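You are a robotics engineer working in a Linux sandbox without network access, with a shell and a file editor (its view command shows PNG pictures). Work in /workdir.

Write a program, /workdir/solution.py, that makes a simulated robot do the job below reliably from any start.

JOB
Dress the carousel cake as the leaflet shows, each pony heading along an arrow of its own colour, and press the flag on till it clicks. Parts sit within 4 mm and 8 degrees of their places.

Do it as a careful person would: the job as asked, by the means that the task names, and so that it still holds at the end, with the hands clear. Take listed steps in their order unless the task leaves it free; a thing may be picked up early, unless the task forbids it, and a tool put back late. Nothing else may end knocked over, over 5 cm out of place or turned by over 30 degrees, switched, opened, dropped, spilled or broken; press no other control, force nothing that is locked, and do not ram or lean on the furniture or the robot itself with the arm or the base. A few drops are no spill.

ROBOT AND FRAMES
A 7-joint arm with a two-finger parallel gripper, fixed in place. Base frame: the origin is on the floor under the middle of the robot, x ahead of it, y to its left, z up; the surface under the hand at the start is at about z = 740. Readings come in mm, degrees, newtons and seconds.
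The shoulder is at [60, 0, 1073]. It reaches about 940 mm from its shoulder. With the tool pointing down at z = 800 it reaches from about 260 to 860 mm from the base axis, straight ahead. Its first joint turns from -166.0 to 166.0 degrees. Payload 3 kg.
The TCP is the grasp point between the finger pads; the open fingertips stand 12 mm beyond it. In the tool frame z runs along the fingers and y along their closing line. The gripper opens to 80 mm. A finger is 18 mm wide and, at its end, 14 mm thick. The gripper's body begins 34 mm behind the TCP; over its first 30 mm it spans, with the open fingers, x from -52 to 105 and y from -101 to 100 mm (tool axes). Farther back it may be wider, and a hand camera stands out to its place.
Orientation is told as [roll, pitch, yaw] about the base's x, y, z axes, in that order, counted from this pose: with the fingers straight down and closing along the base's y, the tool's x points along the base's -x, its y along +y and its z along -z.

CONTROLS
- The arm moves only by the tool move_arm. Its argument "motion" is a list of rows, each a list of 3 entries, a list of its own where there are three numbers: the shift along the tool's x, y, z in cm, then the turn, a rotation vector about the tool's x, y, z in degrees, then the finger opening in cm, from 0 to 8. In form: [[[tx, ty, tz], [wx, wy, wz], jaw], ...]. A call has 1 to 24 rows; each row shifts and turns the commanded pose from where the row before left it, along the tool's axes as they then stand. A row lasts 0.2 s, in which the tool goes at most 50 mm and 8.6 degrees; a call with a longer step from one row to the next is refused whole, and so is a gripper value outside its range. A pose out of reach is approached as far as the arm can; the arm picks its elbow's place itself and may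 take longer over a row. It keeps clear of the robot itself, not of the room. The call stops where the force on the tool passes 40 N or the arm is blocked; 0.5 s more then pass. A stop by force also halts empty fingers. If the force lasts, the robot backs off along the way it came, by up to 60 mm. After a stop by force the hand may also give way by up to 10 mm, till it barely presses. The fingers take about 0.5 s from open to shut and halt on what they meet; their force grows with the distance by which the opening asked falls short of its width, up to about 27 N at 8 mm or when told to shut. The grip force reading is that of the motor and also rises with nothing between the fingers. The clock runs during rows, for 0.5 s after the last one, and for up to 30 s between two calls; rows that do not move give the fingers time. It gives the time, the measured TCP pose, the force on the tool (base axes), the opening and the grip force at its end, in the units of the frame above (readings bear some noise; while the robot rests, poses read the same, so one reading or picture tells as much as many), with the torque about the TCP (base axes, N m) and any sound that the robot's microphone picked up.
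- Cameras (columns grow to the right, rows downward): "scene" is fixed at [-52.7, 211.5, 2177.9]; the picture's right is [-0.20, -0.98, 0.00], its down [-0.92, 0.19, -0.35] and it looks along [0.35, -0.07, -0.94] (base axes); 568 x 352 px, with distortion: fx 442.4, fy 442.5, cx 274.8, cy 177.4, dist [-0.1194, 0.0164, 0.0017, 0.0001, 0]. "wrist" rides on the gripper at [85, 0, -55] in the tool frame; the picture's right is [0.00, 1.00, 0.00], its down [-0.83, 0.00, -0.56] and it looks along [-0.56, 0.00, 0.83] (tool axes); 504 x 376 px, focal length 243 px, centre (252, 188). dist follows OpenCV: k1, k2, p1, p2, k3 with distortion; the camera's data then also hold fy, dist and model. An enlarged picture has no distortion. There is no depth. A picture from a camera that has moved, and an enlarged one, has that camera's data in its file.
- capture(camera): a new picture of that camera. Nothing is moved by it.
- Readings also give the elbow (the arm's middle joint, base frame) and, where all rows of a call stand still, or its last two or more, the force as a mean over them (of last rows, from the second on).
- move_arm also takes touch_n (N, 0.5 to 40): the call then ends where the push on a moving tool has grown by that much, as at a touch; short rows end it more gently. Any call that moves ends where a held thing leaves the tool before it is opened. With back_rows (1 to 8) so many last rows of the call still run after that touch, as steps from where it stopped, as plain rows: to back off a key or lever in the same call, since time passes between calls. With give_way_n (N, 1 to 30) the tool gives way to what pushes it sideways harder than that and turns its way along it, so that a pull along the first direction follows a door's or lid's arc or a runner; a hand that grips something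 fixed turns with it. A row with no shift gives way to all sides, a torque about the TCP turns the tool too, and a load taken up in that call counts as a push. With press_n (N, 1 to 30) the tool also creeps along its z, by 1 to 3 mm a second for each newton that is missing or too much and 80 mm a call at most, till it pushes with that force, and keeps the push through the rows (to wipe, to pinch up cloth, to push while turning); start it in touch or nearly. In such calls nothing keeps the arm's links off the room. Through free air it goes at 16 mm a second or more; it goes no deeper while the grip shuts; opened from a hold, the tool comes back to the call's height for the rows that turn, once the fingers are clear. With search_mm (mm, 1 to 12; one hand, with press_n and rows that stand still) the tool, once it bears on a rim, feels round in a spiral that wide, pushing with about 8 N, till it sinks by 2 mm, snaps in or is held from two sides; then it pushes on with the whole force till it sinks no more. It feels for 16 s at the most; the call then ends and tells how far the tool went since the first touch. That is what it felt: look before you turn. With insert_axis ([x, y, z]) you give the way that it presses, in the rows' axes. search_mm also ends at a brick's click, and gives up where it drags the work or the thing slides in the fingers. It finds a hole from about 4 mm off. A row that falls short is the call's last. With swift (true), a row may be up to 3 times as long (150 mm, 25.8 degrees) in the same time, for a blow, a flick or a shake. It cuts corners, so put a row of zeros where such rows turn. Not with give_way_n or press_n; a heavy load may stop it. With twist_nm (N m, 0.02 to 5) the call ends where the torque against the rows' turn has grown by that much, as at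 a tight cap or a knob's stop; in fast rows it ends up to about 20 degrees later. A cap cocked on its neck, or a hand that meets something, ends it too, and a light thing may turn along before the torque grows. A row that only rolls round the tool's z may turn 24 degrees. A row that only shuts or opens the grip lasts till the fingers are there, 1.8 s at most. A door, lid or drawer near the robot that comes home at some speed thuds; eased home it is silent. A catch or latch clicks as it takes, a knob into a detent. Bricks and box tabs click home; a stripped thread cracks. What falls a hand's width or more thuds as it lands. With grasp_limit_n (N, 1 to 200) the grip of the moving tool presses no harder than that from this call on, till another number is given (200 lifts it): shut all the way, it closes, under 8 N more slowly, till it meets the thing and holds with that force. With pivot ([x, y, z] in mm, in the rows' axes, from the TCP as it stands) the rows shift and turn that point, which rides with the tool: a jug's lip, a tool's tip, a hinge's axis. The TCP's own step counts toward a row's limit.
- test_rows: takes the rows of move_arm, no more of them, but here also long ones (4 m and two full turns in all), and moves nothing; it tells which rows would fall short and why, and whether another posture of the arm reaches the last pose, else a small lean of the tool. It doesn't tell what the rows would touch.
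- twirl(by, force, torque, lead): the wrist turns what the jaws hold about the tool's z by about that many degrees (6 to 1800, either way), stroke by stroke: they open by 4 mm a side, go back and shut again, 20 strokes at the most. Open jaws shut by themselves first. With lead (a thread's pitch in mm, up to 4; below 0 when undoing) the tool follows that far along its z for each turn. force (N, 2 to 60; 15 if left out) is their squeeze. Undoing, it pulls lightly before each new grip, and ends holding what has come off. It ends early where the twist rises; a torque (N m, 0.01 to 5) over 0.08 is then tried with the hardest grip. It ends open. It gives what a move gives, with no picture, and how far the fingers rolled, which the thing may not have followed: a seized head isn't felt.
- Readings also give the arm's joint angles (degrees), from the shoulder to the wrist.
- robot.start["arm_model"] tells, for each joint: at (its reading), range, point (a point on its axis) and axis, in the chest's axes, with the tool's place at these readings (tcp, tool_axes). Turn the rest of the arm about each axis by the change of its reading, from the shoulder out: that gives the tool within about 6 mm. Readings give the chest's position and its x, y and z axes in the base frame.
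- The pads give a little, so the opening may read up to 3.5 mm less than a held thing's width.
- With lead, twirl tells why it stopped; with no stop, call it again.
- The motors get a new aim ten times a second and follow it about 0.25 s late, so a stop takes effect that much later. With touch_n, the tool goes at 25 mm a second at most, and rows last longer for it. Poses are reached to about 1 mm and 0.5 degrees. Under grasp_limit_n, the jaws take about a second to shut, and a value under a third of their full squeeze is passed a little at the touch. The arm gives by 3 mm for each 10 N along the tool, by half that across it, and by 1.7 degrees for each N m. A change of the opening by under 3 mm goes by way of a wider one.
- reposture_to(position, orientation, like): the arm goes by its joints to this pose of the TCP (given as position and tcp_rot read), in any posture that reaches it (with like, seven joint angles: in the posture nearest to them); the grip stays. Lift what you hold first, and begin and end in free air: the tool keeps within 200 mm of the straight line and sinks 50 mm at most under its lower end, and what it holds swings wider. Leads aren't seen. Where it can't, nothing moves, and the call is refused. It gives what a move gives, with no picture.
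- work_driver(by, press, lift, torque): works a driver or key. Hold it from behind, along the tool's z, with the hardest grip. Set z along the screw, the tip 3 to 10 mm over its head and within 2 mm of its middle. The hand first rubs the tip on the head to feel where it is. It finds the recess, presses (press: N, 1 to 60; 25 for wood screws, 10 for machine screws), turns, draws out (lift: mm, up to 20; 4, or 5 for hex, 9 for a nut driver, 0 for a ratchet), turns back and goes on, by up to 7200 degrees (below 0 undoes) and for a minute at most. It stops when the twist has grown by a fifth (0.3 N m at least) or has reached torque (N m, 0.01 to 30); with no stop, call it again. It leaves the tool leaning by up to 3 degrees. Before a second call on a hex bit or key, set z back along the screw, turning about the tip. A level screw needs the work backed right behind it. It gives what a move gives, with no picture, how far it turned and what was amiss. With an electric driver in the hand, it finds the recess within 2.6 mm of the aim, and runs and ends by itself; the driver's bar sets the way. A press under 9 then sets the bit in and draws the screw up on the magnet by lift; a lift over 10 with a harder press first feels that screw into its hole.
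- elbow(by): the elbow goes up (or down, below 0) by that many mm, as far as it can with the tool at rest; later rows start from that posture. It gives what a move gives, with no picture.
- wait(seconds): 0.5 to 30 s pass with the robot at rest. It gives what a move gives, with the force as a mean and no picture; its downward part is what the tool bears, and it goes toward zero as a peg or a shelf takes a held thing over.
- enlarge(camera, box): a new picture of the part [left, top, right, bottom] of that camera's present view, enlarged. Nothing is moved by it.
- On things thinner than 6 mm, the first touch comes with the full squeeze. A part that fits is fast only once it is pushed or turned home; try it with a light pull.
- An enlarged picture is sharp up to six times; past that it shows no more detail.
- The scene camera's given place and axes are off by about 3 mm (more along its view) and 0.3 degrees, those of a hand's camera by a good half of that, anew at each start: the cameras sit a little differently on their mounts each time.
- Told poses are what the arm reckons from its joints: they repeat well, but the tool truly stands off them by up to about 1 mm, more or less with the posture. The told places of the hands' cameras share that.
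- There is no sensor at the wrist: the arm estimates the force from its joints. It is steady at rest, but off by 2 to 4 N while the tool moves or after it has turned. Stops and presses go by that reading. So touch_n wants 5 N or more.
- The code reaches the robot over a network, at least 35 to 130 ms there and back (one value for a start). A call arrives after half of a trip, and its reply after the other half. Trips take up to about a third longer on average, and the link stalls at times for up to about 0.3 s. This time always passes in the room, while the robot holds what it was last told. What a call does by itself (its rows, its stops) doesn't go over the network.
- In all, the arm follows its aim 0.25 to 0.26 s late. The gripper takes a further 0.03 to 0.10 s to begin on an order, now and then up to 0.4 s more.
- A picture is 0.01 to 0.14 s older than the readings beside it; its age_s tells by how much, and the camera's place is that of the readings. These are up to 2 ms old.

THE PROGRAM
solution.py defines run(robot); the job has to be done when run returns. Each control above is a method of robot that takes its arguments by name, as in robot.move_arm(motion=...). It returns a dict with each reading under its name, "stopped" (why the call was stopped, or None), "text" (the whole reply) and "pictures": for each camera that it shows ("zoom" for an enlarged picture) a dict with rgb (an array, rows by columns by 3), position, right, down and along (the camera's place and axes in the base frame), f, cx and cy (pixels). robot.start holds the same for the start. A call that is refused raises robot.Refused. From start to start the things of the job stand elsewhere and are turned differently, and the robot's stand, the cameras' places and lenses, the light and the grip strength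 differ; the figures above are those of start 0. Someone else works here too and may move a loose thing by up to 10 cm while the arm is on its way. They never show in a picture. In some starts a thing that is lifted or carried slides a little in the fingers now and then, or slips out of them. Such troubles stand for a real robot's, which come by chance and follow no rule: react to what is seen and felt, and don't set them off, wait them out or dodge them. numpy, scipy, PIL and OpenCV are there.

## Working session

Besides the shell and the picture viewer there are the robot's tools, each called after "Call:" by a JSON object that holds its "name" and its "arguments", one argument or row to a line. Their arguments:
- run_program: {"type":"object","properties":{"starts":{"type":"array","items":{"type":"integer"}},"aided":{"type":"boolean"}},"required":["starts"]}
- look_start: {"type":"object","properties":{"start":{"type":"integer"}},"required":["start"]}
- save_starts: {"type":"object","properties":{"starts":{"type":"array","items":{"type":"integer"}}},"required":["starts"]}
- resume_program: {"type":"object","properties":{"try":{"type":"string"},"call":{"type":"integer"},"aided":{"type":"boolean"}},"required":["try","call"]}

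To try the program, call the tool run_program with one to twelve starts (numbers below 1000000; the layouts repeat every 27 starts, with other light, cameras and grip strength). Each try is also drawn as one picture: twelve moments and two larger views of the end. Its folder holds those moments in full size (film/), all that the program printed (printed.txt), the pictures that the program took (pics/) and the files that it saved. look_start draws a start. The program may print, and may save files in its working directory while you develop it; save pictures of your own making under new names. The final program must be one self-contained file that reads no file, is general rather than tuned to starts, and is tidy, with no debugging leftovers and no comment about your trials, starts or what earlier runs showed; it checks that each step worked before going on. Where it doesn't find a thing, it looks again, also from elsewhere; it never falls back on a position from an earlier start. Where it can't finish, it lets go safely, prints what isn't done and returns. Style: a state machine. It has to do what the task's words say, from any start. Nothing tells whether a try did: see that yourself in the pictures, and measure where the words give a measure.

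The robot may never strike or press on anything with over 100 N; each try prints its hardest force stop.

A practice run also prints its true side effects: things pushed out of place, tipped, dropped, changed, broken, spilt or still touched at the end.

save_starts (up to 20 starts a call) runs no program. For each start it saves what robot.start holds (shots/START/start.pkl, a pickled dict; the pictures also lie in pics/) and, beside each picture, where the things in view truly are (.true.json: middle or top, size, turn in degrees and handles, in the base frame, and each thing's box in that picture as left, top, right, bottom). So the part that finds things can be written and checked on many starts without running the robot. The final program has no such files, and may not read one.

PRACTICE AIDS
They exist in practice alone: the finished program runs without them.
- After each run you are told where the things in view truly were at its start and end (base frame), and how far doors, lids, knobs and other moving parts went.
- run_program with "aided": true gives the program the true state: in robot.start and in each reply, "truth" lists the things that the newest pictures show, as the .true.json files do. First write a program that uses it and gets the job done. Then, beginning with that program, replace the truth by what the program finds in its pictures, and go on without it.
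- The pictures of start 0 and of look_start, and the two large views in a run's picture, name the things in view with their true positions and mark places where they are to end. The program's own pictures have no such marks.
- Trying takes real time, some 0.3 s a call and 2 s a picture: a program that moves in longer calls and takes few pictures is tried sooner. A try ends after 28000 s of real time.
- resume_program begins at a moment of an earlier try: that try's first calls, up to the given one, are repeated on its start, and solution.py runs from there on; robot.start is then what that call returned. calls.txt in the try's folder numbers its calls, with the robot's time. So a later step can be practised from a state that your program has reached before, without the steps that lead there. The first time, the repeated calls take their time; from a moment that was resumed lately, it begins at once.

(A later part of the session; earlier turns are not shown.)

```bash
cd /workdir; cat src/e3_job.py
```

```text
# ----------------------------------------------------------------------------------------------
# The job, as a state machine
# ----------------------------------------------------------------------------------------------
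State = enum.Enum('State', 'START FIND_CAKE CALIBRATE SURVEY CHOOSE SIGHT_TIP APPROACH GRASP LIFT CARRY AIM INSERT '
                           'RELEASE VERIFY STRAIGHTEN PUT_BACK RECOVER WITHDRAW END')

# Look-outs for the cake as (bearing, distance from the base), and rounds of views of the table as (x, y, yaw, pitch)
# in the board's frame.
LOOK_OUTS = ((10, 520), (55, 520), (-35, 520), (30, 420), (-10, 620), (90, 520), (-75, 520))
SURVEY_ROUNDS = (((0, 280, 0, 0), (0, 300, 25, 12), (90, 0, 0, 30), (0, -250, -25, 20), (0, -270, 0, 0)),
                 ((0, 290, -35, 8), (60, 200, 55, 15), (-60, 0, 0, 10), (0, -200, 35, 15), (0, -330, -50, 8)),
                 ((-60, 300, 0, -12), (120, 100, 70, 25), (120, -80, -70, 25), (-60, -250, 0, -12)))
LOOK_HEIGHT = 45.0
AIM_HEIGHT = 34.0
PROBES = np.vstack([np.zeros(3), circle(2.3, 0, 6)])
SEATED_WITHIN = 2.5
UPRIGHT_WITHIN = 3.0
SMALL_TURN = 3.0
CLEARLY_SEEN, SEEN, BARELY_SEEN = 0.5, 0.32, 0.26
MOST_CARRIES, MOST_MISHAPS, MOST_TROUBLES = 5, 6, 25


class Job:
    """Each state is the method of the same name, and returns the state that comes next."""

    def __init__(self, robot):
        self.planner = Planner(robot.start)
        self.arm = Arm(robot, self.planner)
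        self.camera = Camera(robot, self.arm)
        self.kit = Kit(self.planner)
        self.cake_known, self.pictures, self.troubles = False, [], 0
        self.transfer = self.part = self.handling = None
        self.goal = self.way = self.seat = self.planned_seat = self.standing = self.held = self.foot = None
        self.tries, self.carried_to, self.putting_back = 0, [], False

    def run(self):
        state = State.START
        while state is not State.END:
            try:
                state = getattr(self, state.name.lower())()
            except (Trouble, self.arm.robot.Refused) as trouble:
                print(f'{state.name}, {self.part.label if self.part else "no part"}: {trouble}')
                self.troubles += 1
                if isinstance(trouble, Dropped):
                    self.kit.set_part(self.part, self.part.frame)
                if self.troubles > MOST_TROUBLES:
                    state = State.END if state is State.WITHDRAW else State.WITHDRAW
                else:
                    state = State.RECOVER
        undone = [part.label for part in self.kit.parts if not part.seated]
        print(f'Not done: {", ".join(undone)}.' if undone else 'The carousel is dressed and the flag has clicked.')

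    # Looking round

    def start(self):
        self.arm.rise(1150)
        return State.FIND_CAKE

    def find_cake(self):
        spots = np.array(list(itertools.product(range(-100, 800, 4), range(-700, 750, 4), [TABLE_Z + BOARD_THICKNESS])))
        for angle, reach in LOOK_OUTS:
            if not self.camera.aim_at(heading(angle) * reach + UP * 830, 470, angle, 34):
                continue
            for spot in candidates([self.camera.whole()], 'cake', spots, NOTHING, 3):
                picture = self.camera.enlarged(spot + circle(110, CAKE_HEIGHT, 12))
                sighting = examine([picture], 'cake', spot, NOTHING)
                if sighting.support > LEAST_SUPPORT['cake']:
                    cake = shifted(sighting.frame, UP * (spot[2] - sighting.frame[2, 3]))
                    self.kit.set_cake(facing_away([picture], cake))
                    return State.CALIBRATE
        print('The cake was not found.')
        return State.WITHDRAW

    def calibrate(self):
        cake, close_ups, self.pictures = self.kit.cake, [], []
        if not self.planner.surveyed:
            self.kit.set_board(cake)
        for yaw, pitch in ((-80, 5), (0, 34), (80, 5)):
            if self.camera.aim_at(place_of(cake) + UP * CAKE_HEIGHT, 330, yaw_of(cake) + yaw, pitch):
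                close_ups.append(self.camera.enlarged(transform(cake, circle(100, CAKE_HEIGHT, 12))))
                self.pictures.append(self.camera.whole())
        cake = calibrated(close_ups, cake) if close_ups else cake
        if fitted(close_ups, 'cake', cake, np.zeros(6), reaches=()).support < LEAST_SUPPORT['cake']:
            raise Trouble('the cake is not where it was seen')
        self.kit.set_cake(facing_away(close_ups, cake))
        if not self.planner.surveyed:
            self.kit.set_board(self.kit.cake)
        self.cake_known = True
        return State.SURVEY

    def survey(self):
        for views in SURVEY_ROUNDS:
            if not self.kit.lost:
                break
            for x, y, yaw, pitch in views:
                target = self.planner.board @ pose((x, y, 40))
                if self.camera.aim_at(place_of(target), 370, yaw_of(target) + yaw, pitch):
                    field = transform(target, CORNERS * (110, 135, 50) + UP * 10)
                    self.pictures += [self.camera.whole(), self.camera.enlarged(field)]
            self.pick_out_parts()
        self.pictures, self.planner.surveyed, self.kit.searched = [], True, True
        if any(part.kind == self.kit.step for part in self.kit.lost):
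            print(f'A {self.kit.step} was not found.')
            return State.WITHDRAW
        return State.CHOOSE

    def pick_out_parts(self):
        kit = self.kit
        if not self.planner.surveyed:
            board = fitted(self.pictures, 'board', self.planner.board, (10, 10, 0, 0, 0, 2),
                           blockers=self.planner.things['cake'], reaches=(14, 9, 5, 3, 2))
            kit.set_board(board.frame)
        for label in dict.fromkeys(part.label for part in kit.lost):
            lost = [part for part in kit.lost if part.label == label]
            known = np.vstack([kit.blockers(), self.planner.things['cake']])
            spots = table_spots(self.planner.board, kind_of(label))
            for part, frame in zip(lost, find(self.pictures, label, spots, known, len(lost))):
                kit.found(part, frame)

    def choose(self):
        self.part = None
        if self.kit.step is None:
            return State.WITHDRAW
        if not self.cake_known:
            return State.FIND_CAKE
        if any(part.kind == self.kit.step or not self.kit.searched for part in self.kit.lost):
            return State.SURVEY
        self.transfer = self.kit.next_transfer()
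        if self.transfer is None:
            self.part = self.kit.waiting[0]
            self.part.mishaps += MOST_MISHAPS // 2
            self.lose(self.part)
            raise Trouble('the arm has no way to take the part to its place')
        self.part, self.handling = self.transfer.part, HANDLING[self.transfer.part.kind]
        self.carried_to, self.putting_back = [], False
        self.head_for(self.transfer.place, self.transfer.seat)
        self.arm.set_jaw(self.handling.opening)
        return State.SIGHT_TIP if self.threading else State.APPROACH

    def head_for(self, way, seat):
        self.way, self.seat, self.planned_seat, self.tries = way, seat, seat, 0

    @property
    def threading(self):
        """Whether the part in hand is to go onto the pole."""
        return self.part.kind in LOOSE_KINDS and self.kit.on_cake(self.seat)

    def sight_tip(self):
        """Measures the top of the pole from the posture in which the next part will be threaded onto it."""
        tip = axis_seat(self.kit.cake, 'tip')
        self.arm.travel(self.way)
        sightings = []
        for height in (self.handling.depth + 12, self.handling.lifts[1]):
            if best_of(sightings).support < 0.65:
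                self.arm.move_freely(shifted(self.way.goal, UP * height))
                sightings.append(measure_standing([self.camera.close_up('tip', tip, 18)], 'tip', tip, 11))
        sighting = best_of(sightings)
        if sighting.support < CLEARLY_SEEN:
            self.cake_known = False
            raise Trouble('the top of the pole is not over the cake')
        if self.part.kind == 'canopy':
            self.kit.set_cake(shifted(self.kit.cake, place_of(sighting.frame - tip) * LEVEL))
        self.seat = upright((*place_of(sighting.frame)[:2], self.seat[2, 3]), yaw_of(self.seat))
        return State.APPROACH

    # Taking a part

    def approach(self):
        part, pick = self.part, self.transfer.pick
        self.arm.travel(pick)
        if part.kind in ('pole', *LOOSE_KINDS):
            self.check_loose_parts()
        for height in (LOOK_HEIGHT, 2 * LOOK_HEIGHT):
            self.arm.move_freely(shifted(pick.goal, UP * min(height, pick.lift)))
            sighting = self.look_at(part)
            if sighting.support > SEEN:
                break
        else:
            self.lose(part)
            raise Trouble('the part is not where it was seen')
        self.standing, followed = sighting.frame, sighting.frame @ inverse(part.frame) @ pick.goal
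        if tilt_of(sighting.frame) < ASKEW:
            self.kit.set_part(part, upright(place_of(sighting.frame), yaw_of(sighting.frame)))
            self.kit.note_slot(part)
        goals = [followed] * (part.kind in ('pony', 'flag')) + [shifted(pick.goal, place_of(followed - pick.goal))]
        roomy = self.planner.hand_gaps(np.array(goals), self.arm.jaw, self.planner.obstacles([part.name])) > LEAST_GAP
        if not roomy.any():
            self.planner.note_bump(pick.goal, self.arm.jaw)
            raise Trouble('there is no room for the fingers')
        self.goal = goals[roomy.argmax()]
        return State.GRASP

    def look_at(self, part, reach=5, stilt=np.inf):
        picture, blockers = self.camera.close_up(part.kind, part.frame, reach + 8), self.kit.blockers(but=part)
        sighting = measure_standing([picture], part.kind, part.frame, reach, blockers, stilt)
        if part.kind in LOOSE_KINDS or sighting.support > CLEARLY_SEEN:
            return sighting
        askew = (measure_tipped if part.kind == 'pony' else measure_leaning)(picture, part.kind, part.frame, blockers)
        return askew if askew.support > max(sighting.support, BARELY_SEEN) + 2 * SLIDE_EVIDENCE else sighting

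    def lose(self, part):
        """Forgets where a part is, and keeps the present view for the search."""
        self.kit.set_part(part, None)
        self.pictures = [self.camera.whole()]

    def check_loose_parts(self):
        """Makes sure that the loose parts in view have not been moved."""
        picture = self.camera.whole()
        for part in self.kit.of(*LOOSE_KINDS):
            blockers = np.vstack([self.kit.blockers(but=part), self.planner.things['cake']])
            if (part.frame is not None and not part.seated and part.mishaps < 3
                    and Outline(picture, part.kind, part.frame, blockers).share > 0.7
                    and measure_standing([picture], part.kind, part.frame, 5, blockers).support < SEEN
                    and self.look_at(part).support < SEEN):
                self.part = part
                self.lose(part)
                raise Trouble('the part has been moved')

    def come_down(self):
        """Lowers the open fingers round the part, feeling for anything in their way."""
        for height, step in ((14, 20), (0, 5)):
            if not self.arm.move(self.arm.corrected(shifted(self.goal, UP * height)), step, touch_n=10):
                self.planner.note_bump(self.goal, self.arm.jaw)
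                raise Trouble('the fingers met something')

    def grasp(self):
        arm, part = self.arm, self.part
        self.come_down()
        arm.set_jaw(0)
        if not -4.0 < arm.opening - self.handling.width < 2.0 or arm.opening < 1.5:
            arm.release(self.handling.opening)
            raise Trouble('the fingers did not close on the part')
        arm.held_width = arm.opening
        self.hold(centred_in_fingers(part.kind, inverse(arm.tool) @ self.standing))
        self.planner.things.pop(part.name)
        return State.LIFT

    def hold(self, held):
        self.held, self.arm.load = held, placed(held, SHAPES[self.part.kind])

    def look_in_hand(self):
        """The frame of the held part in the tool's frame as the camera sees it, or None; a slide is remembered."""
        kind, frame = self.part.kind, self.arm.tool @ self.held
        sighting = measure_held(self.camera.close_up(kind, frame, 10, 2.2 * self.handling.slide), kind, frame)
        if sighting.support < SEEN:
            return None
        seen = inverse(self.arm.tool) @ sighting.frame
        if distance(seen, self.held) > 3 or angle_between(seen, self.held) > 2.5:
            self.hold(seen)
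        return seen

    def lift(self):
        grasped = self.held
        self.arm.move_freely(shifted(self.arm.aim, UP * 30), 10)
        self.arm.rise(self.transfer.pick.ceiling)
        if self.look_in_hand() is None:
            self.arm.move_freely(shifted(self.arm.aim, UP * -12))
            if self.look_in_hand() is None:
                raise Trouble('the part is not seen between the fingers')
        if abs(place_of(inverse(grasped) @ self.held)[2]) > self.handling.slide:
            raise Trouble('the part has slid too far to be carried')
        return State.CARRY

    # Setting it down

    def pose_to_seat(self, held, share=1.0):
        """The tool's pose that sets a part, held in this way, onto the seat, with a share of the turn to right it."""
        planned, seat = self.way.goal, self.seat
        if self.part.kind in ROUND_KINDS:
            seat = seat @ upright((0, 0, 0), yaw_of(inverse(seat) @ planned @ held))
        turned = pose(axes=rotation(share * rotation_vector((seat @ inverse(planned @ held))[:3, :3]))) @ planned
        return shifted(turned, place_of(seat - turned @ held))

    def goal_on_way(self, held):
        """The pose to seat the part in which the arm keeps to the posture that was planned for it."""
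        goal = self.pose_to_seat(held)
        return goal if angle_between(goal, self.way.goal) < SMALL_TURN else self.pose_to_seat(held, 0.0)

    def carry(self):
        """Takes the part to a way down on which it is as upright as there is room for."""
        self.carried_to.append(self.seat)
        for share in (1.0, 0.75, 0.5):
            goal = self.pose_to_seat(self.held, share)
            ways = [self.way] if angle_between(goal, self.way.goal) < SMALL_TURN / 2 else self.planner.approaches(
                [goal], self.way.lift, self.handling.opening, self.transfer.ignore, LEAST_GAP)
            if ways:
                self.way = ways[0]
                break
        if tilt_of(self.way.goal @ self.held) > self.handling.tilt and not self.putting_back:
            raise Trouble('the part has tipped too far in the fingers')
        self.arm.travel(self.way)
        return State.AIM

    def put_back(self):
        """Takes the part back to be gripped afresh; a pony goes to whichever slot has room to right it."""
        self.putting_back = True
        self.head_for(self.transfer.pick, self.part.frame)
        if self.part.kind == 'pony':
            seats = [(seat, penalty) for seat, penalty in self.kit.slots_for(self.part)
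                     if all(distance(seat, tried) > 12 for tried in self.carried_to)]
            ways = self.planner.approaches([seat @ inverse(self.held) for seat, _ in seats], self.handling.lifts[1],
                                           self.handling.opening, least=LEAST_GAP)
            if ways:
                way = min(ways, key=lambda way: way.cost + seats[way.index][1])
                self.head_for(way, seats[way.index][0])
        return State.CARRY

    def seat_as_seen(self):
        """The seat as the camera sees it past the held part."""
        kit, seat = self.kit, self.planned_seat
        blockers = np.vstack([kit.blockers(), placed(self.arm.tool, self.arm.load + (0, 0, 0, 3))])
        if kit.on_cake(seat):
            picture = self.camera.enlarged(transform(kit.cake, circle(95, CAKE_HEIGHT, 12)))
            sighting = fitted([picture], 'cake', kit.cake, (2, 2, 0, 0, 0, 0.3), None, blockers)
            if sighting.support < SEEN:
                self.cake_known = False
                raise Trouble('the cake is not where it was seen')
            return sighting.frame @ inverse(kit.cake) @ seat
        if self.part.kind == 'pony':
            sighting = measure_standing([self.camera.close_up('slot', seat, 25)], 'slot', seat, 3, blockers)
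            return sighting.frame if sighting.support > CLEARLY_SEEN else seat
        return seat

    def aim(self):
        """Holds the part over its seat and measures both with the same camera."""
        carried, above = self.held, UP * min(self.handling.depth + AIM_HEIGHT, self.way.lift)
        self.arm.move_freely(shifted(self.goal_on_way(carried), above))
        seen = self.look_in_hand()
        if angle_between(self.held, carried) > SMALL_TURN / 2 and len(self.carried_to) < MOST_CARRIES:
            return State.CARRY
        seen = self.held if seen is None else seen
        if not self.threading:
            self.seat = self.seat_as_seen()
        self.goal, self.foot = self.goal_on_way(seen), place_of(seen)
        return State.INSERT

    def lower(self, height, step, force, offset=0.0):
        """Moves gently to a height over the seat, and tells how high over it the part has stopped."""
        arm = self.arm
        arm.move(arm.corrected(shifted(self.goal, UP * height + offset), self.foot), step, touch_n=force)
        return arm.tool[2, 3] - self.goal[2, 3]

    def insert(self):
        arm, depth = self.arm, self.handling.depth
        clicks = self.part.kind == 'flag' and self.threading
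        bottom = -3 if clicks or self.putting_back else 0.3
        self.tries, arm.sounds = self.tries + 1, ''
        short = self.lower(depth + 12, 10, 10)
        for offset in PROBES[:1 if self.tries == 1 else None]:
            if short < depth + 15:
                self.lower(depth + 3, 5, 10, offset)
                short = self.lower(bottom, 3, 12, offset)
            if short < depth - 5:
                if 'snap' not in arm.sounds if clicks else short > SEATED_WITHIN:
                    short = self.lower(2 * bottom, 2, 20, offset)
                break
            arm.rise(self.goal[2, 3] + depth + 3)
        if 'snap' in arm.sounds if clicks else short < (SEATED_WITHIN if self.tries < 3 else depth / 2):
            return State.RELEASE
        if self.tries < 3:
            print(f'The {self.part.label} stopped {short:.0f} mm short of its seat.')
            arm.rise(min(self.goal[2, 3] + depth + AIM_HEIGHT, self.way.ceiling))
            return State.AIM
        raise Trouble('the part does not go into its seat')

    def release(self):
        self.arm.release(self.handling.opening)
        self.kit.set_part(self.part, upright(place_of(self.seat), yaw_of(self.goal @ self.held)))
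        self.arm.move_freely(shifted(self.arm.aim, UP * LOOK_HEIGHT), 15)
        return State.VERIFY

    def verify(self):
        part = self.part
        reach, stilt = 3, np.inf
        if self.threading:
            reach, stilt = 9, distance(part.frame, axis_seat(self.kit.cake, 'pole'))
        sighting = self.look_at(part, reach, stilt)
        if sighting.support < SEEN:
            self.arm.leave_column()
            sighting = self.look_at(part, reach + 2, stilt)
        if sighting.support < BARELY_SEEN:
            self.lose(part)
            raise Trouble('the part does not stand where it was set down')
        if part.kind == 'pony' and (tilt_of(sighting.frame) > ASKEW or sighting.support < CLEARLY_SEEN
                                    and distance(sighting.frame, part.frame) > SEATED_WITHIN):
            raise Trouble('the part stands askew in its slot')
        part.seated, part.moves = self.kit.on_cake(part.frame), part.moves + 1
        if part.kind == 'pole':
            self.kit.tidied = False
        gripped = sighting.frame @ pose(UP * inverse(self.held)[2, 3])
        self.goal = shifted(self.goal, place_of(gripped - self.goal) * LEVEL)
        if self.threading and np.linalg.norm(place_of(self.goal - self.kit.cake) * LEVEL) > UPRIGHT_WITHIN:
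            print(f'The pole leans under the {part.label}.')
            if self.tries < 5:
                return State.STRAIGHTEN
        self.arm.leave_column()
        return State.CHOOSE

    def straighten(self):
        """Grips the uppermost part again and draws the pole, which has play in its hole, back onto the cake's axis."""
        arm, cake = self.arm, self.kit.cake
        self.tries, arm.column = self.tries + 1, self.way
        self.come_down()
        arm.set_jaw(0)
        self.seat, self.goal = (shifted(frame, place_of(cake - frame) * LEVEL) for frame in (self.seat, self.goal))
        arm.move(arm.corrected(self.goal), 2, touch_n=10)
        return State.RELEASE

    # Getting out of trouble

    def recover(self):
        self.arm.leave_column()
        if self.part:
            self.part.mishaps += 1
        if self.arm.holding and len(self.carried_to) < MOST_CARRIES:
            return State.PUT_BACK
        if self.arm.holding:
            self.let_go()
        return State.WITHDRAW if self.part and self.part.mishaps > MOST_MISHAPS else State.CHOOSE

    def let_go(self):
        """Lowers the held part onto whatever is under it and opens the fingers."""
        arm = self.arm
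        height = arm.aim[2, 3]
        arm.move(shifted(arm.aim, UP * (TABLE_Z - (arm.tool @ self.held)[2, 3])), 5, touch_n=7)
        arm.release(self.handling.opening)
        self.kit.set_part(self.part, None)
        arm.rise(height)

    def withdraw(self):
        self.part = self.part if self.arm.holding else None
        if self.arm.holding:
            self.let_go()
        self.arm.leave_column()
        if self.kit.cake is not None:
            self.camera.aim_at(place_of(self.kit.cake) + UP * 150, 480, yaw_of(self.kit.cake), 0)
        return State.END


def run(robot):
    Job(robot).run()
```

```bash
cd /workdir; cat src/e2_kit.py src/d4_measuring.py; sed -n 1,125p runs/037_start185/calls.txt | cut -c1-150
```

```text
# ----------------------------------------------------------------------------------------------
# What is known of the kit, and what to move next
# ----------------------------------------------------------------------------------------------
STEPS = ('pole', 'pony', 'stick', 'canopy', 'bead', 'flag')
# Large things are looked for first, as they hide the others.
CONTENTS = ['canopy', 'pole', *['stick'] * 6, *sorted(f'{colour} pony' for colour in ARROW_COLOURS), 'bead', 'flag']
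PONY_BULK = slab((-16, 16), (0, 0), 30, 8)


class Kit:
    """The cake and the parts, kept in step with the planner's obstacles."""

    def __init__(self, planner):
        self.planner, self.cake = planner, None
        self.parts = [Part(label if CONTENTS.count(label) == 1 else f'{label} {index}', label)
                      for index, label in enumerate(CONTENTS)]
        self.rack_slots, self.searched, self.tidied = [], False, False

    def set_board(self, board):
        self.planner.board = board
        self.planner.things['furniture'] = furniture(board)

    def set_cake(self, cake):
        for part in self.parts:
            if part.seated:
                self.set_part(part, cake @ inverse(self.cake) @ part.frame)
        self.cake = cake
        self.planner.put('cake', 'cake', cake)

    def set_part(self, part, frame):
        part.frame = frame
        if frame is None:
            self.planner.things.pop(part.name, None)
            self.searched = False
        else:
            self.planner.put(part.name, part.kind, frame)

    def found(self, part, frame):
        """Notes a part that a search has turned up, with the stand or rack slot that it is in."""
        self.set_part(part, frame)
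        self.tidied = False
        if part.kind == 'pole' and 'stand' not in self.planner.things:
            self.planner.put('stand', 'stand', upright(place_of(frame), yaw_of(self.planner.board)))
        self.note_slot(part)

    def note_slot(self, part):
        """Takes the place of a pony in a rack as the best measure of its slot."""
        if part.kind == 'pony' and not self.on_cake(part.frame):
            self.rack_slots = [slot for slot in self.rack_slots if distance(part.frame, slot) > 20] + [part.frame]

    def of(self, *kinds):
        return [part for part in self.parts if part.kind in kinds]

    @property
    def lost(self):
        return [part for part in self.parts if part.frame is None]

    @property
    def step(self):
        """The kind of part whose turn it is, or None when all are seated."""
        return next((kind for kind in STEPS if not all(part.seated for part in self.of(kind))), None)

    @property
    def waiting(self):
        return [part for part in self.of(self.step) if not part.seated]

    def on_cake(self, frame):
        return np.linalg.norm(place_of(frame - self.cake)[:2]) < 95

    def blockers(self, but=None):
        """Balls for all that can hide something in a picture."""
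        shapes = [placed(part.frame, PONY_BULK if part.kind == 'pony' else SHAPES[part.kind])
                  for part in self.parts if part.name in self.planner.things and part is not but]
        return np.vstack(shapes + [self.planner.things['furniture']])

    def is_free(self, seat):
        return all(distance(part.frame, seat) > 12 for part in self.of('pony', 'stick') if part.frame is not None)

    @property
    def free_slots(self):
        return list(filter(self.is_free, self.rack_slots))

    @property
    def free_arrows(self):
        return [index for index in range(6) if self.is_free(pony_seat(self.cake, index))]

    def slots_for(self, pony):
        """Where a pony that is in the hand may be stood, as (frame, penalty): best where it came from."""
        racks = [seat for slot in self.rack_slots if self.is_free(slot) or distance(slot, pony.frame) < 12
                 for seat in spun(slot, (0, 180), 10.0)]
        arrows = [(pony_seat(self.cake, index), 20.0) for index in self.free_arrows
                  if pony.label == f'{ARROW_COLOURS[index]} pony' and not self.on_cake(pony.frame)]
        return [(pony.frame, 0.0), *racks, *arrows]

    def parking(self):
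        """A transfer that gets the bead or the flag out of a place from which it could not be taken later."""
        loose = [part for part in self.of('bead', 'flag') if part.frame is not None and not part.seated]
        costs = {part: cost_when_built(self.planner, self.cake, part) for part in loose}
        stuck = [part for part in loose if costs[part] == np.inf]
        limits = [(part, cost + 4) for part, cost in costs.items() if cost > 13]
        limits += [(part, np.inf) for part in loose if part not in stuck
                   and any(distance(part.frame, other.frame) < 120 for other in stuck)]
        return next(filter(None, (parking_transfer(self.planner, self.cake, part, limit)
                                  for part, limit in limits if part.moves < 3)), None)

    def next_transfer(self):
        """The next move of a part, or None if there is none that the arm can make."""
        if not self.tidied:
            transfer = self.parking()
            if transfer:
                return transfer
            self.tidied = True
        waiting = self.waiting
        if self.step == 'pony':
            seats = [pony_seat(self.cake, index) for index in range(6)]
            for askew, seat in itertools.product(waiting, seats):
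                if distance(askew.frame, seat) < 12:
                    return best_transfer(self.planner, askew, [(seat, 0.0)])
            return pony_transfer(self.planner, self.cake, waiting, self.free_arrows, self.free_slots)
        if self.step == 'stick':
            holes = filter(self.is_free, (stick_seat(self.cake, index) for index in range(6)))
            return next(filter(None, (best_transfer(self.planner, part, spun(hole, ALL_ROUND))
                                      for hole in holes for part in waiting)), None)
        return (finishing_transfer(self.planner, self.cake, waiting[0], tight=waiting[0].mishaps > 1)
                or finishing_transfer(self.planner, self.cake, waiting[0], tight=True))


# ----------------------------------------------------------------------------------------------
# Measuring a thing whose place is roughly known
# ----------------------------------------------------------------------------------------------
# How far each kind may be turned about its own axis unnoticed, and the step in which to search for that.
SPIN_SEARCH = {'cake': (4, 1), 'pole': (0, 1), 'tip': (0, 1), 'stick': (90, 12), 'pony': (4, 2), 'slot': (0, 1),
               'canopy': (15, 1.5), 'bead': (0, 1), 'flag': (18, 3)}
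# How far each kind may shift sideways between the pads, the tilts round which to search for it, and its spin.
PLAY_IN_HAND = {'pole': (6, span(6, 6), 0), 'stick': (6, span(10, 10), 0), 'pony': (9, span(30, 10), 0),
                'canopy': (6, 0, 14), 'bead': (6, span(20, 10), 0), 'flag': (6, span(10, 10), 26)}
SLIDE_EVIDENCE = 0.06


def measure_standing(pictures, kind, frame, reach, blockers=NOTHING, stilt=np.inf):
    """Finds a thing within reach of where it is thought to stand; on a stilt of some length it leans as it shifts."""
    spin, step = SPIN_SEARCH[kind]
    slack = max(0.5, reach / 8)
    shifts = span(reach, 1.6 * slack)
    moves = displacements(shifts, shifts, 0, 0, 0, span(spin, step))
    moves[:, :3, :3] = rotation(np.degrees(np.cross(UP, place_of(moves)) / stilt)) @ moves[:, :3, :3]
    lean = np.degrees(2 / stilt)
    spreads = (2, 2, 0.5, lean, lean, spin / 3)
    return best_of(fitted(pictures, kind, start, spreads, start, blockers, (1.5 + slack, 1.2, 0.8, 0.6))
                   for start in likeliest(pictures, kind, [frame], moves, slack, 4, blockers))


def measure_tipped(picture, kind, frame, blockers):
    """Finds a pony that may have jammed askew in its slot."""
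    moves = displacements(span(5, 1), span(1, 0.5), np.arange(9.0), 0, span(30, 2), 0)
    return best_of(fitted([picture], kind, start, (1, 1, 1, 0.1, 2, 0.5), start, blockers, (1, 0.7, 0.5))
                   for start in likeliest([picture], kind, [frame], moves, 0.4, 4, blockers))


def measure_leaning(picture, kind, frame, blockers):
    """Finds a stick or the pole that leans in its hole."""
    shifts, tilts = span(1.5, 1.5), span(6, 100 / SHAPES[kind][-1, 2])
    starts = [frame @ upright((0, 0, 0), spin) for spin in range(0, SYMMETRY[kind], 15)]
    spreads = (1, 1, 0.5, 1, 1, SPIN_SEARCH[kind][0] / 6)
    return best_of(fitted([picture], kind, start, spreads, start, blockers, (2, 1.2, 0.8, 0.6)) for start in likeliest(
        [picture], kind, starts, displacements(shifts, shifts, 0, tilts, tilts, 0), 0.8, 6, blockers))


def between_pads(tool, kind, frame):
    """Whether the pads would have a hold on a part in this frame."""
    local = placed(inverse(tool) @ frame, SHAPES[kind])
    return (np.abs(local[:, (0, 2)] - (0, 3)) < 9 + local[:, 3:]).all(1).any()


def measure_held(picture, kind, frame):
    """Finds the part between the fingers, where it may have slid and tipped in the plane of the pads."""
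    axis = frame[:3, 2]
    across = unit(np.cross(picture.tool[:3, 1], axis))
    pivot = inverse(frame) @ pose(place_of(frame), np.column_stack([across, np.cross(axis, across), axis]))
    pivot = pivot @ pose(place_of(inverse(frame @ pivot) @ picture.tool) * (kind == 'pony', 0, 1))
    sway, tilts, spin = PLAY_IN_HAND[kind]

    def moves(*ranges):
        return pivot @ displacements(*ranges) @ inverse(pivot)

    def settled(guess, count, spreads, *ranges):
        return best_of(fitted([picture], kind, start, spreads, start @ pivot, reaches=(0.9, 0.6, 0.4))
                       for start in likeliest([picture], kind, [guess], moves(*ranges), 0.3, count))

    still = settled(frame, 4, (0.5, 1, 0.4, 0.5, 0.15, 1),
                    span(1.6, 0.4), span(2.4, 0.3), span(1, 0.5), 0, 0, span(spin, 2))
    guesses = [still.frame]
    for start in still.frame @ moves(0, 0, (-26, -14, -2), 0, tilts, 0):
        guesses += likeliest([picture], kind, [start],
                             moves(span(sway, 1), span(1, 1), span(6, 1.2), 0, span(5.2, 1.7), 0), 0.6, 2)
    fine = (span(1.2, 0.4), span(0.8, 0.4), span(1.5, 0.5), 0, span(2, 1), span(spin / 2, 2))

    def best_held(frames):
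        return best_of(settled(guess, 1, (1.5, 1, 1.5, 0.5, 2, 2), *fine)
                       for guess in frames if between_pads(picture.tool, kind, guess))

    slid = best_held(guesses)
    sight = unit(placed(slid.frame, SHAPES[kind])[:, :3].mean(0) - picture.eye)
    slid = best_of([slid, best_held(shifted(slid.frame, sight * depth) for depth in (-8, -4, 4, 8))])
    return slid if slid.support > still.support + SLIDE_EVIDENCE else still


def calibrated(pictures, cake):
    """Fits the cake's frame and the hand camera's mounting to views from several sides; returns the frame."""
    mounting, values = pictures[0].mounting, np.zeros(10)
    spreads = np.array([5, 5, 0.6, 3, 1, 1, 2.5, 0.12, 0.12, 0.12])

    def moved(by):
        return cake @ upright(by[:3], by[3])

    def misses(by):
        return np.concatenate([outline.misses(moved(by), outline.picture.told @ displacement(by[4:]))
                               for outline in outlines])

    mounting[:] = np.eye(4)
    outlines, moves = [], displacements(span(16, 2), span(16, 2), span(6, 6), 0, 0, span(2, 2))
    for picture in pictures:
        alone = best_of(fitted([picture], 'cake', start, (3, 3, 4, 0.3, 0.3, 1), reaches=(3, 2, 1.2, 0.8))
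                        for start in likeliest([picture], 'cake', [cake], moves, 1.2, 3))
        outlines.append(Outline(picture, 'cake', alone.frame).search(2))
    weights = 0.1 * np.concatenate([outline.strength for outline in outlines])
    for tolerance in (16, 8, 4, 2, 1, 0.7):
        values = settle(misses, weights * tolerance ** 2, values, spreads, tolerance)
    mounting[:] = displacement(values[4:])
    return moved(values)
1 0.1 s capture
2 1.0 s move_arm
3 2.8 s reposture_to
4 4.5 s reposture_to
5 4.6 s capture
6 5.1 s enlarge
7 7.4 s reposture_to
8 9.2 s reposture_to
9 9.3 s enlarge
10 9.4 s capture
11 11.3 s reposture_to
12 13.1 s reposture_to
13 13.1 s enlarge
14 13.2 s capture
15 15.1 s reposture_to
16 16.8 s reposture_to
17 16.9 s enlarge
18 16.9 s capture
19 20.1 s reposture_to
20 22.4 s reposture_to
21 22.4 s capture
22 22.5 s enlarge
23 24.1 s reposture_to
24 24.3 s capture
25 24.4 s enlarge
26 26.2 s reposture_to
27 26.2 s capture
28 26.3 s enlarge
29 27.9 s reposture_to
30 27.9 s capture
31 28.0 s enlarge
32 29.4 s reposture_to
33 30.9 s reposture_to
34 30.9 s capture
35 31.0 s enlarge
36 62.2 s move_arm
37 64.4 s reposture_to
38 66.5 s reposture_to
39 66.6 s capture
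40 68.3 s move_arm
41 68.4 s enlarge
42 70.5 s move_arm
43 71.7 s move_arm
44 72.8 s move_arm
45 74.0 s move_arm
46 75.3 s move_arm
47 75.4 s enlarge
48 80.2 s reposture_to
49 81.8 s move_arm
50 81.8 s enlarge
51 85.2 s enlarge
52 86.7 s move_arm
53 87.7 s move_arm
54 90.2 s move_arm
55 91.8 s move_arm
56 93.0 s move_arm
57 93.0 s enlarge
58 94.3 s move_arm
59 102.0 s move_arm
60 104.7 s reposture_to
61 107.3 s reposture_to
62 109.8 s reposture_to
63 111.2 s move_arm
64 111.2 s enlarge
65 113.5 s move_arm
66 114.7 s move_arm
67 115.8 s move_arm
68 117.0 s move_arm
69 118.7 s move_arm
70 118.8 s enlarge
71 128.5 s reposture_to
72 130.1 s reposture_to
73 131.0 s reposture_to
74 132.5 s move_arm
75 132.6 s enlarge
76 142.4 s enlarge
77 144.0 s move_arm
78 144.9 s move_arm
79 146.7 s move_arm
80 148.2 s move_arm
81 149.4 s move_arm
82 149.4 s enlarge
83 151.8 s move_arm
84 154.7 s move_arm
85 156.3 s reposture_to
86 158.0 s reposture_to
87 159.8 s reposture_to
88 160.9 s move_arm
89 161.0 s enlarge
90 163.5 s move_arm
91 164.6 s move_arm
92 165.8 s move_arm
93 166.9 s move_arm
94 168.8 s move_arm
95 168.9 s enlarge
96 179.9 s reposture_to
97 181.2 s reposture_to
98 182.5 s move_arm
99 182.8 s enlarge
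100 192.5 s enlarge
101 194.1 s move_arm
102 195.0 s move_arm
103 196.8 s move_arm
104 198.8 s move_arm
105 199.9 s move_arm
106 199.9 s enlarge
107 202.2 s move_arm
108 204.4 s move_arm
109 206.0 s reposture_to
110 207.1 s move_arm
111 207.2 s enlarge
112 209.6 s move_arm
113 210.7 s move_arm
114 212.1 s move_arm
115 213.2 s move_arm
116 215.0 s move_arm
117 215.1 s enlarge
118 224.8 s reposture_to
119 226.3 s reposture_to
120 227.8 s reposture_to
121 229.3 s reposture_to
122 230.3 s reposture_to
123 231.6 s move_arm
124 231.7 s enlarge
125 241.2 s enlarge
```

View /workdir/runs/037_start185/film.png

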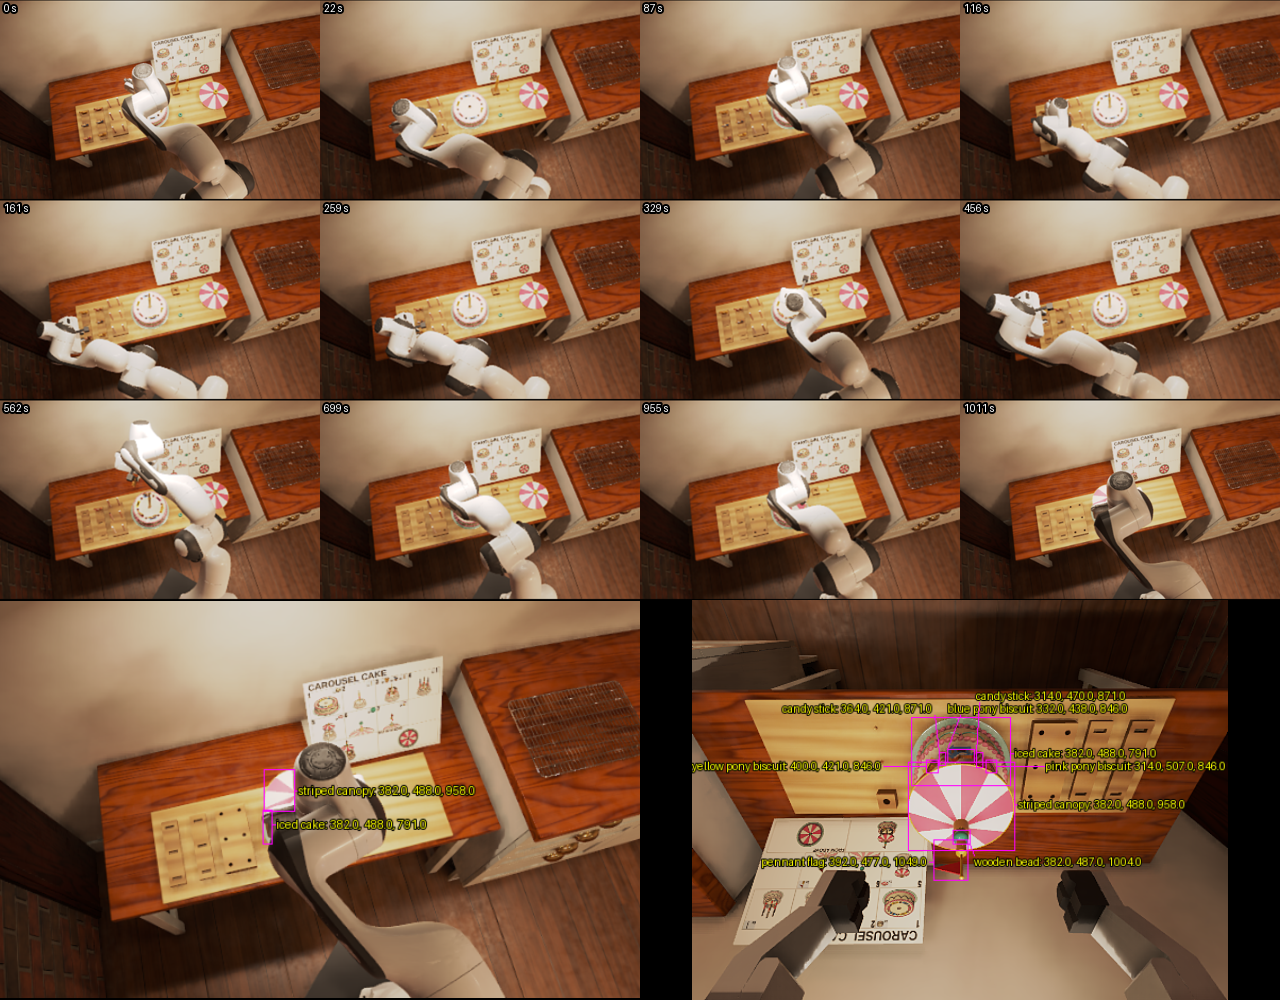

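```bash
cd /workdir; cat tile.py; cat vis.py; sed -n 125,330p runs/037_start185/calls.txt | awk '{printf "%s:%s ", $1, substr($4,1,3)}'; echo; ls runs/037_start185/pics/*.png | xargs -n1 basename | sed 's/.png//' | tr '\n' ' '; cat runs/037_start185/pics/162_zoom.json
```

```text
import sys,cv2,numpy as np,os
out=sys.argv[1]; cols=int(sys.argv[2]); sc=float(sys.argv[3])
ims=[]
for f in sys.argv[4:]:
    im=cv2.imread(f)
    if sc!=1: im=cv2.resize(im,None,fx=sc,fy=sc,interpolation=cv2.INTER_CUBIC if sc>1 else cv2.INTER_AREA)
    cv2.putText(im,os.path.basename(f)[:-4],(3,12),0,0.45,(0,255,0),1)
    ims.append(im)
H=max(i.shape[0] for i in ims);W=max(i.shape[1] for i in ims)
ims=[cv2.copyMakeBorder(i,0,H-i.shape[0],0,W-i.shape[1],0) for i in ims]
while len(ims)%cols: ims.append(ims[0]*0)
cv2.imwrite(out,np.vstack([np.hstack(ims[i:i+cols]) for i in range(0,len(ims),cols)]))
from data import *
def draw(P,outs,scale=2,found=False,col=(0,255,0)):
    im=cv2.resize(P.rgb,None,fx=scale,fy=scale,interpolation=cv2.INTER_CUBIC)
    g=200/max(60,np.percentile(im,97)); im=np.clip(im*g,0,255).astype(np.uint8)
    for o in outs:
        for p in o.pixels: cv2.circle(im,tuple(np.round((p*scale-0.5)*16).astype(int)),10,col,-1,cv2.LINE_AA,4)
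        if found and o.found is not None:
            for p,s in zip(o.found,o.strength):
                if s>0.5: cv2.circle(im,tuple(np.round((p*scale-0.5)*16).astype(int)),10,(0,128,255),-1,cv2.LINE_AA,4)
    return im
def calib(ps,cake,mount=True,verbose=False):
    M=ps[0].mounting; v=np.zeros(10); sp=np.array([5,5,0.6,3, 1.0,1.0,2.5,.12,.12,.12])
    if not mount: sp[4:]=1e-3
    fr=lambda v: cake@upright(v[:3],v[3])
    for reach in (8,6,4,3,2,2):
        M['wrist']=displacement(v[4:]) if mount else M['wrist']
        O=[Outline(p,'cake',fr(v)) for p in ps]
        for o in O: o.search(reach)
        f=lambda v: np.concatenate([o.misses(fr(v),o.picture.told@displacement(v[4:]) if mount else None) for o in O])
        v=settle(f,np.concatenate([o.strength for o in O])*0.05,v,sp,reach/3)
    if mount: M['wrist']=displacement(v[4:])
    return fr(v),v,O,f(v)
def mounted(r,L=None):
    f=r+'/cal.pkl'
    if os.path.exists(f): return pickle.load(open(f,'rb'))
    L=L or log(r); M={'wrist':np.eye(4),'scene':np.eye(4)}
    ps=[pic(r,e,M) for e in pics(L,'^cake') if e['call']=='enlarge']
    c=calib(ps,true_cake(L))[0]
    pickle.dump((M,c),open(f,'wb')); return M,c
def fit(ps,kind,frame,sp=(3,3,1,1e-3,1e-3,3),reaches=(3,2,1.2,0.8,0.8),hides=None):
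    v=np.zeros(6); sp=np.array(sp,float); fr=lambda v: frame@displacement(v)
    for reach in reaches:
        O=[Outline(p,kind,fr(v)) for p in ps]
        for o in O: o.search(max(2,reach*o.picture.scale_at(place_of(frame)+UP*40)))
        f=lambda v: np.concatenate([o.misses(fr(v)) for o in O])
        v=settle(f,np.concatenate([o.strength for o in O])*0.2,v,sp,max(0.7,reach*0.6))
    O=[Outline(p,kind,fr(v)) for p in ps]
    for o in O: o.search(2)
    return fr(v),v,O
def crop(im,O,scale,m=20):
    p=np.vstack([o.pixels for o in O])*scale; a=np.maximum(p.min(0)-m,0).astype(int); b=(p.max(0)+m).astype(int)
    return im[a[1]:b[1],a[0]:b[0]]
def rectify(P,frame,xs,zs,y,k=12,marks=None):
    X,Z=np.meshgrid(np.arange(xs[0],xs[1],1/k)+.5/k,np.arange(zs[1],zs[0],-1/k)-.5/k)
    px=P.project(transform(frame,np.stack([X,np.full_like(X,y),Z],-1).reshape(-1,3))).reshape(X.shape+(2,))
    im=cv2.remap(P.rgb,(px-.5).astype(np.float32),None,cv2.INTER_CUBIC); im=np.clip(im*(230/np.percentile(im,99)),0,255).astype(np.uint8)
    for x in range(int(np.ceil(xs[0]/5))*5,xs[1],5):
        for z in range(int(np.ceil(zs[0]/5))*5,zs[1],5):
            cv2.circle(im,(int((x-xs[0])*k),int((zs[1]-z)*k)),2 if x%10 or z%10 else 3,(0,255,255),-1)
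        if x%10==0: cv2.putText(im,str(x),(int((x-xs[0])*k)-8,im.shape[0]-4),0,.5,(0,255,255))
    for z in range(int(np.ceil(zs[0]/10))*10,zs[1],10): cv2.putText(im,str(z),(2,int((zs[1]-z)*k)+5),0,.5,(0,255,255))
    if marks is not None: cv2.polylines(im,[np.round(np.c_[marks[:,0]-xs[0],zs[1]-marks[:,1]]*k*16).astype(np.int32)],True,(0,255,0),1,cv2.LINE_AA,4)
    return im
FLAGS={1:(375,-84,-118),2:(288,169,-86),3:(303,17,-99),6:(460,7,-140),10:(310,282,133),15:(369,209,-70),18:(392,264,128),20:(311,-102,-56),21:(437,188,73),25:(355,-39,168)}
def start_of(r): return int(r.split('start')[1])
def true_flag(r):
    if start_of(r) not in FLAGS: return None
    x,y,a=FLAGS[start_of(r)]; return upright(np.array([x,y,752.])-15*heading(float(a)),a)

def show(P,kind,frames,scale=2,mask=False):
    O=[Outline(P,kind,f) for f in frames]; im=draw(P,[],scale)
    for o,c in zip(O,((0,255,0),(0,128,255),(255,0,255))*9):
        for p in o.pixels: cv2.circle(im,tuple(np.round((p*scale-0.5)*16).astype(int)),10,c,-1,cv2.LINE_AA,4)
    if mask:
        m=cv2.resize(P.clear.astype(np.uint8),im.shape[1::-1],interpolation=0); im[cv2.morphologyEx(m,cv2.MORPH_GRADIENT,np.ones((2,2)))>0]=(0,255,255)
    return im
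125:enl 126:mov 127:rep 128:rep 129:rep 130:mov 131:enl 132:enl 133:mov 134:mov 135:mov 136:mov 137:mov 138:enl 139:mov 140:rep 141:rep 142:rep 143:mov 144:cap 145:enl 146:rep 147:rep 148:enl 149:cap 150:rep 151:rep 152:enl 153:cap 154:rep 155:rep 156:enl 157:cap 158:mov 159:rep 160:rep 161:rep 162:mov 163:enl 164:mov 165:mov 166:mov 167:mov 168:mov 169:enl 170:rep 171:rep 172:rep 173:rep 174:rep 175:mov 176:enl 177:enl 178:mov 179:rep 180:rep 181:rep 182:mov 183:enl 184:enl 185:mov 186:mov 187:mov 188:mov 189:mov 190:enl 191:mov 192:rep 193:rep 194:rep 195:mov 196:cap 197:enl 198:rep 199:rep 200:enl 201:cap 202:rep 203:rep 204:enl 205:cap 206:rep 207:rep 208:enl 209:cap 210:mov 211:rep 212:rep 213:rep 214:mov 215:enl 216:mov 217:mov 218:mov 219:mov 220:mov 221:enl 222:rep 223:rep 224:rep 225:rep 226:rep 227:mov 228:enl 229:enl 230:mov 231:rep 232:rep 233:rep 234:mov 235:enl 236:enl 237:mov 238:mov 239:mov 240:mov 241:mov 242:enl 243:mov 244:rep 245:rep 246:rep 247:mov 248:cap 249:enl 250:rep 251:rep 252:enl 253:cap 254:rep 255:rep 256:enl 257:cap 258:rep 259:rep 260:enl 261:cap 262:mov 263:rep 264:rep 265:rep 266:mov 267:enl 268:mov 269:mov 270:mov 271:mov 272:mov 273:enl 274:rep 275:rep 276:rep 277:rep 278:rep 279:mov 280:enl 281:enl 282:mov 283:mov 284:mov 285:mov 286:mov 287:enl 288:mov 289:mov 290:rep 291:rep 292:rep 293:rep 294:mov 295:enl 296:mov 297:mov 298:mov 299:mov 300:mov 301:enl 302:rep 303:rep 304:rep 305:mov 306:enl 307:enl 308:mov 309:mov 310:mov 311:mov 312:mov 313:enl 314:mov 315:mov 316:rep 317:rep 318:rep 319:mov 320:enl 321:mov 322:mov 323:mov 324:mov 325:mov 326:enl 327:rep 328:rep 329:rep 330:mov 
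000_scene 000_wrist 001_wrist 005_wrist 006_zoom 010_zoom 011_wrist 015_zoom 016_wrist 020_zoom 021_wrist 025_wrist 026_zoom 028_wrist 029_zoom 031_wrist 032_zoom 035_wrist 036_zoom 039_wrist 040_zoom 045_wrist 048_zoom 055_zoom 059_zoom 060_zoom 068_zoom 077_zoom 084_zoom 090_zoom 091_zoom 098_zoom 107_zoom 113_zoom 118_zoom 119_zoom 126_zoom 132_zoom 138_zoom 146_zoom 147_zoom 154_zoom 155_zoom 162_zoom 169_wrist 170_zoom 173_zoom 174_wrist 177_zoom 178_wrist 181_zoom 182_wrist 189_zoom 195_zoom 203_zoom 204_zoom 211_zoom 212_zoom 219_zoom 225_wrist 226_zoom 229_zoom 230_wrist 234_zoom 235_wrist 238_zoom 239_wrist 245_zoom 252_zoom 259_zoom 260_zoom 267_zoom 268_zoom 274_zoom 281_wrist 282_zoom 285_zoom 286_wrist 289_zoom 290_wrist 293_zoom 294_wrist 301_zoom 307_zoom 315_zoom 316_zoom 322_zoom 330_zoom 337_zoom 342_zoom 343_zoom 350_zoom 357_zoom 363_zoom 369_zoom 370_zoom 376_zoom 383_zoom 390_zoom 394_zoom 395_zoom 402_zoom 408_zoom 414_zoom 419_zoom 420_zoom 427_zoom 434_zoom 440_zoom 443_zoom 444_zoom 451_zoom 456_zoom 462_zoom 465_zoom 466_zoom 472_zoom 478_zoom 484_zoom 488_zoom 489_zoom 495_zoom 501_zoom 508_zoom 512_zoom 513_zoom 519_zoom 524_zoom 530_zoom 536_zoom 537_zoom 543_zoom 550_zoom 556_zoom 560_zoom 561_zoom 568_zoom 575_zoom 578_wrist 580_zoom 586_zoom 591_zoom 598_zoom 604_zoom 609_wrist 611_zoom 617_zoom 622_zoom 629_zoom 634_zoom 638_wrist 640_zoom 646_zoom 650_zoom 657_zoom {"position": [132.9, 615.9, 923.2], "right": [-0.699, -0.7151, 0.0017], "down": [-0.7096, 0.6938, 0.1228], "along": [-0.089, 0.0846, -0.9924], "f": 672.7, "cx": 256.1, "cy": 110.6, "age_s": 0.034}
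```

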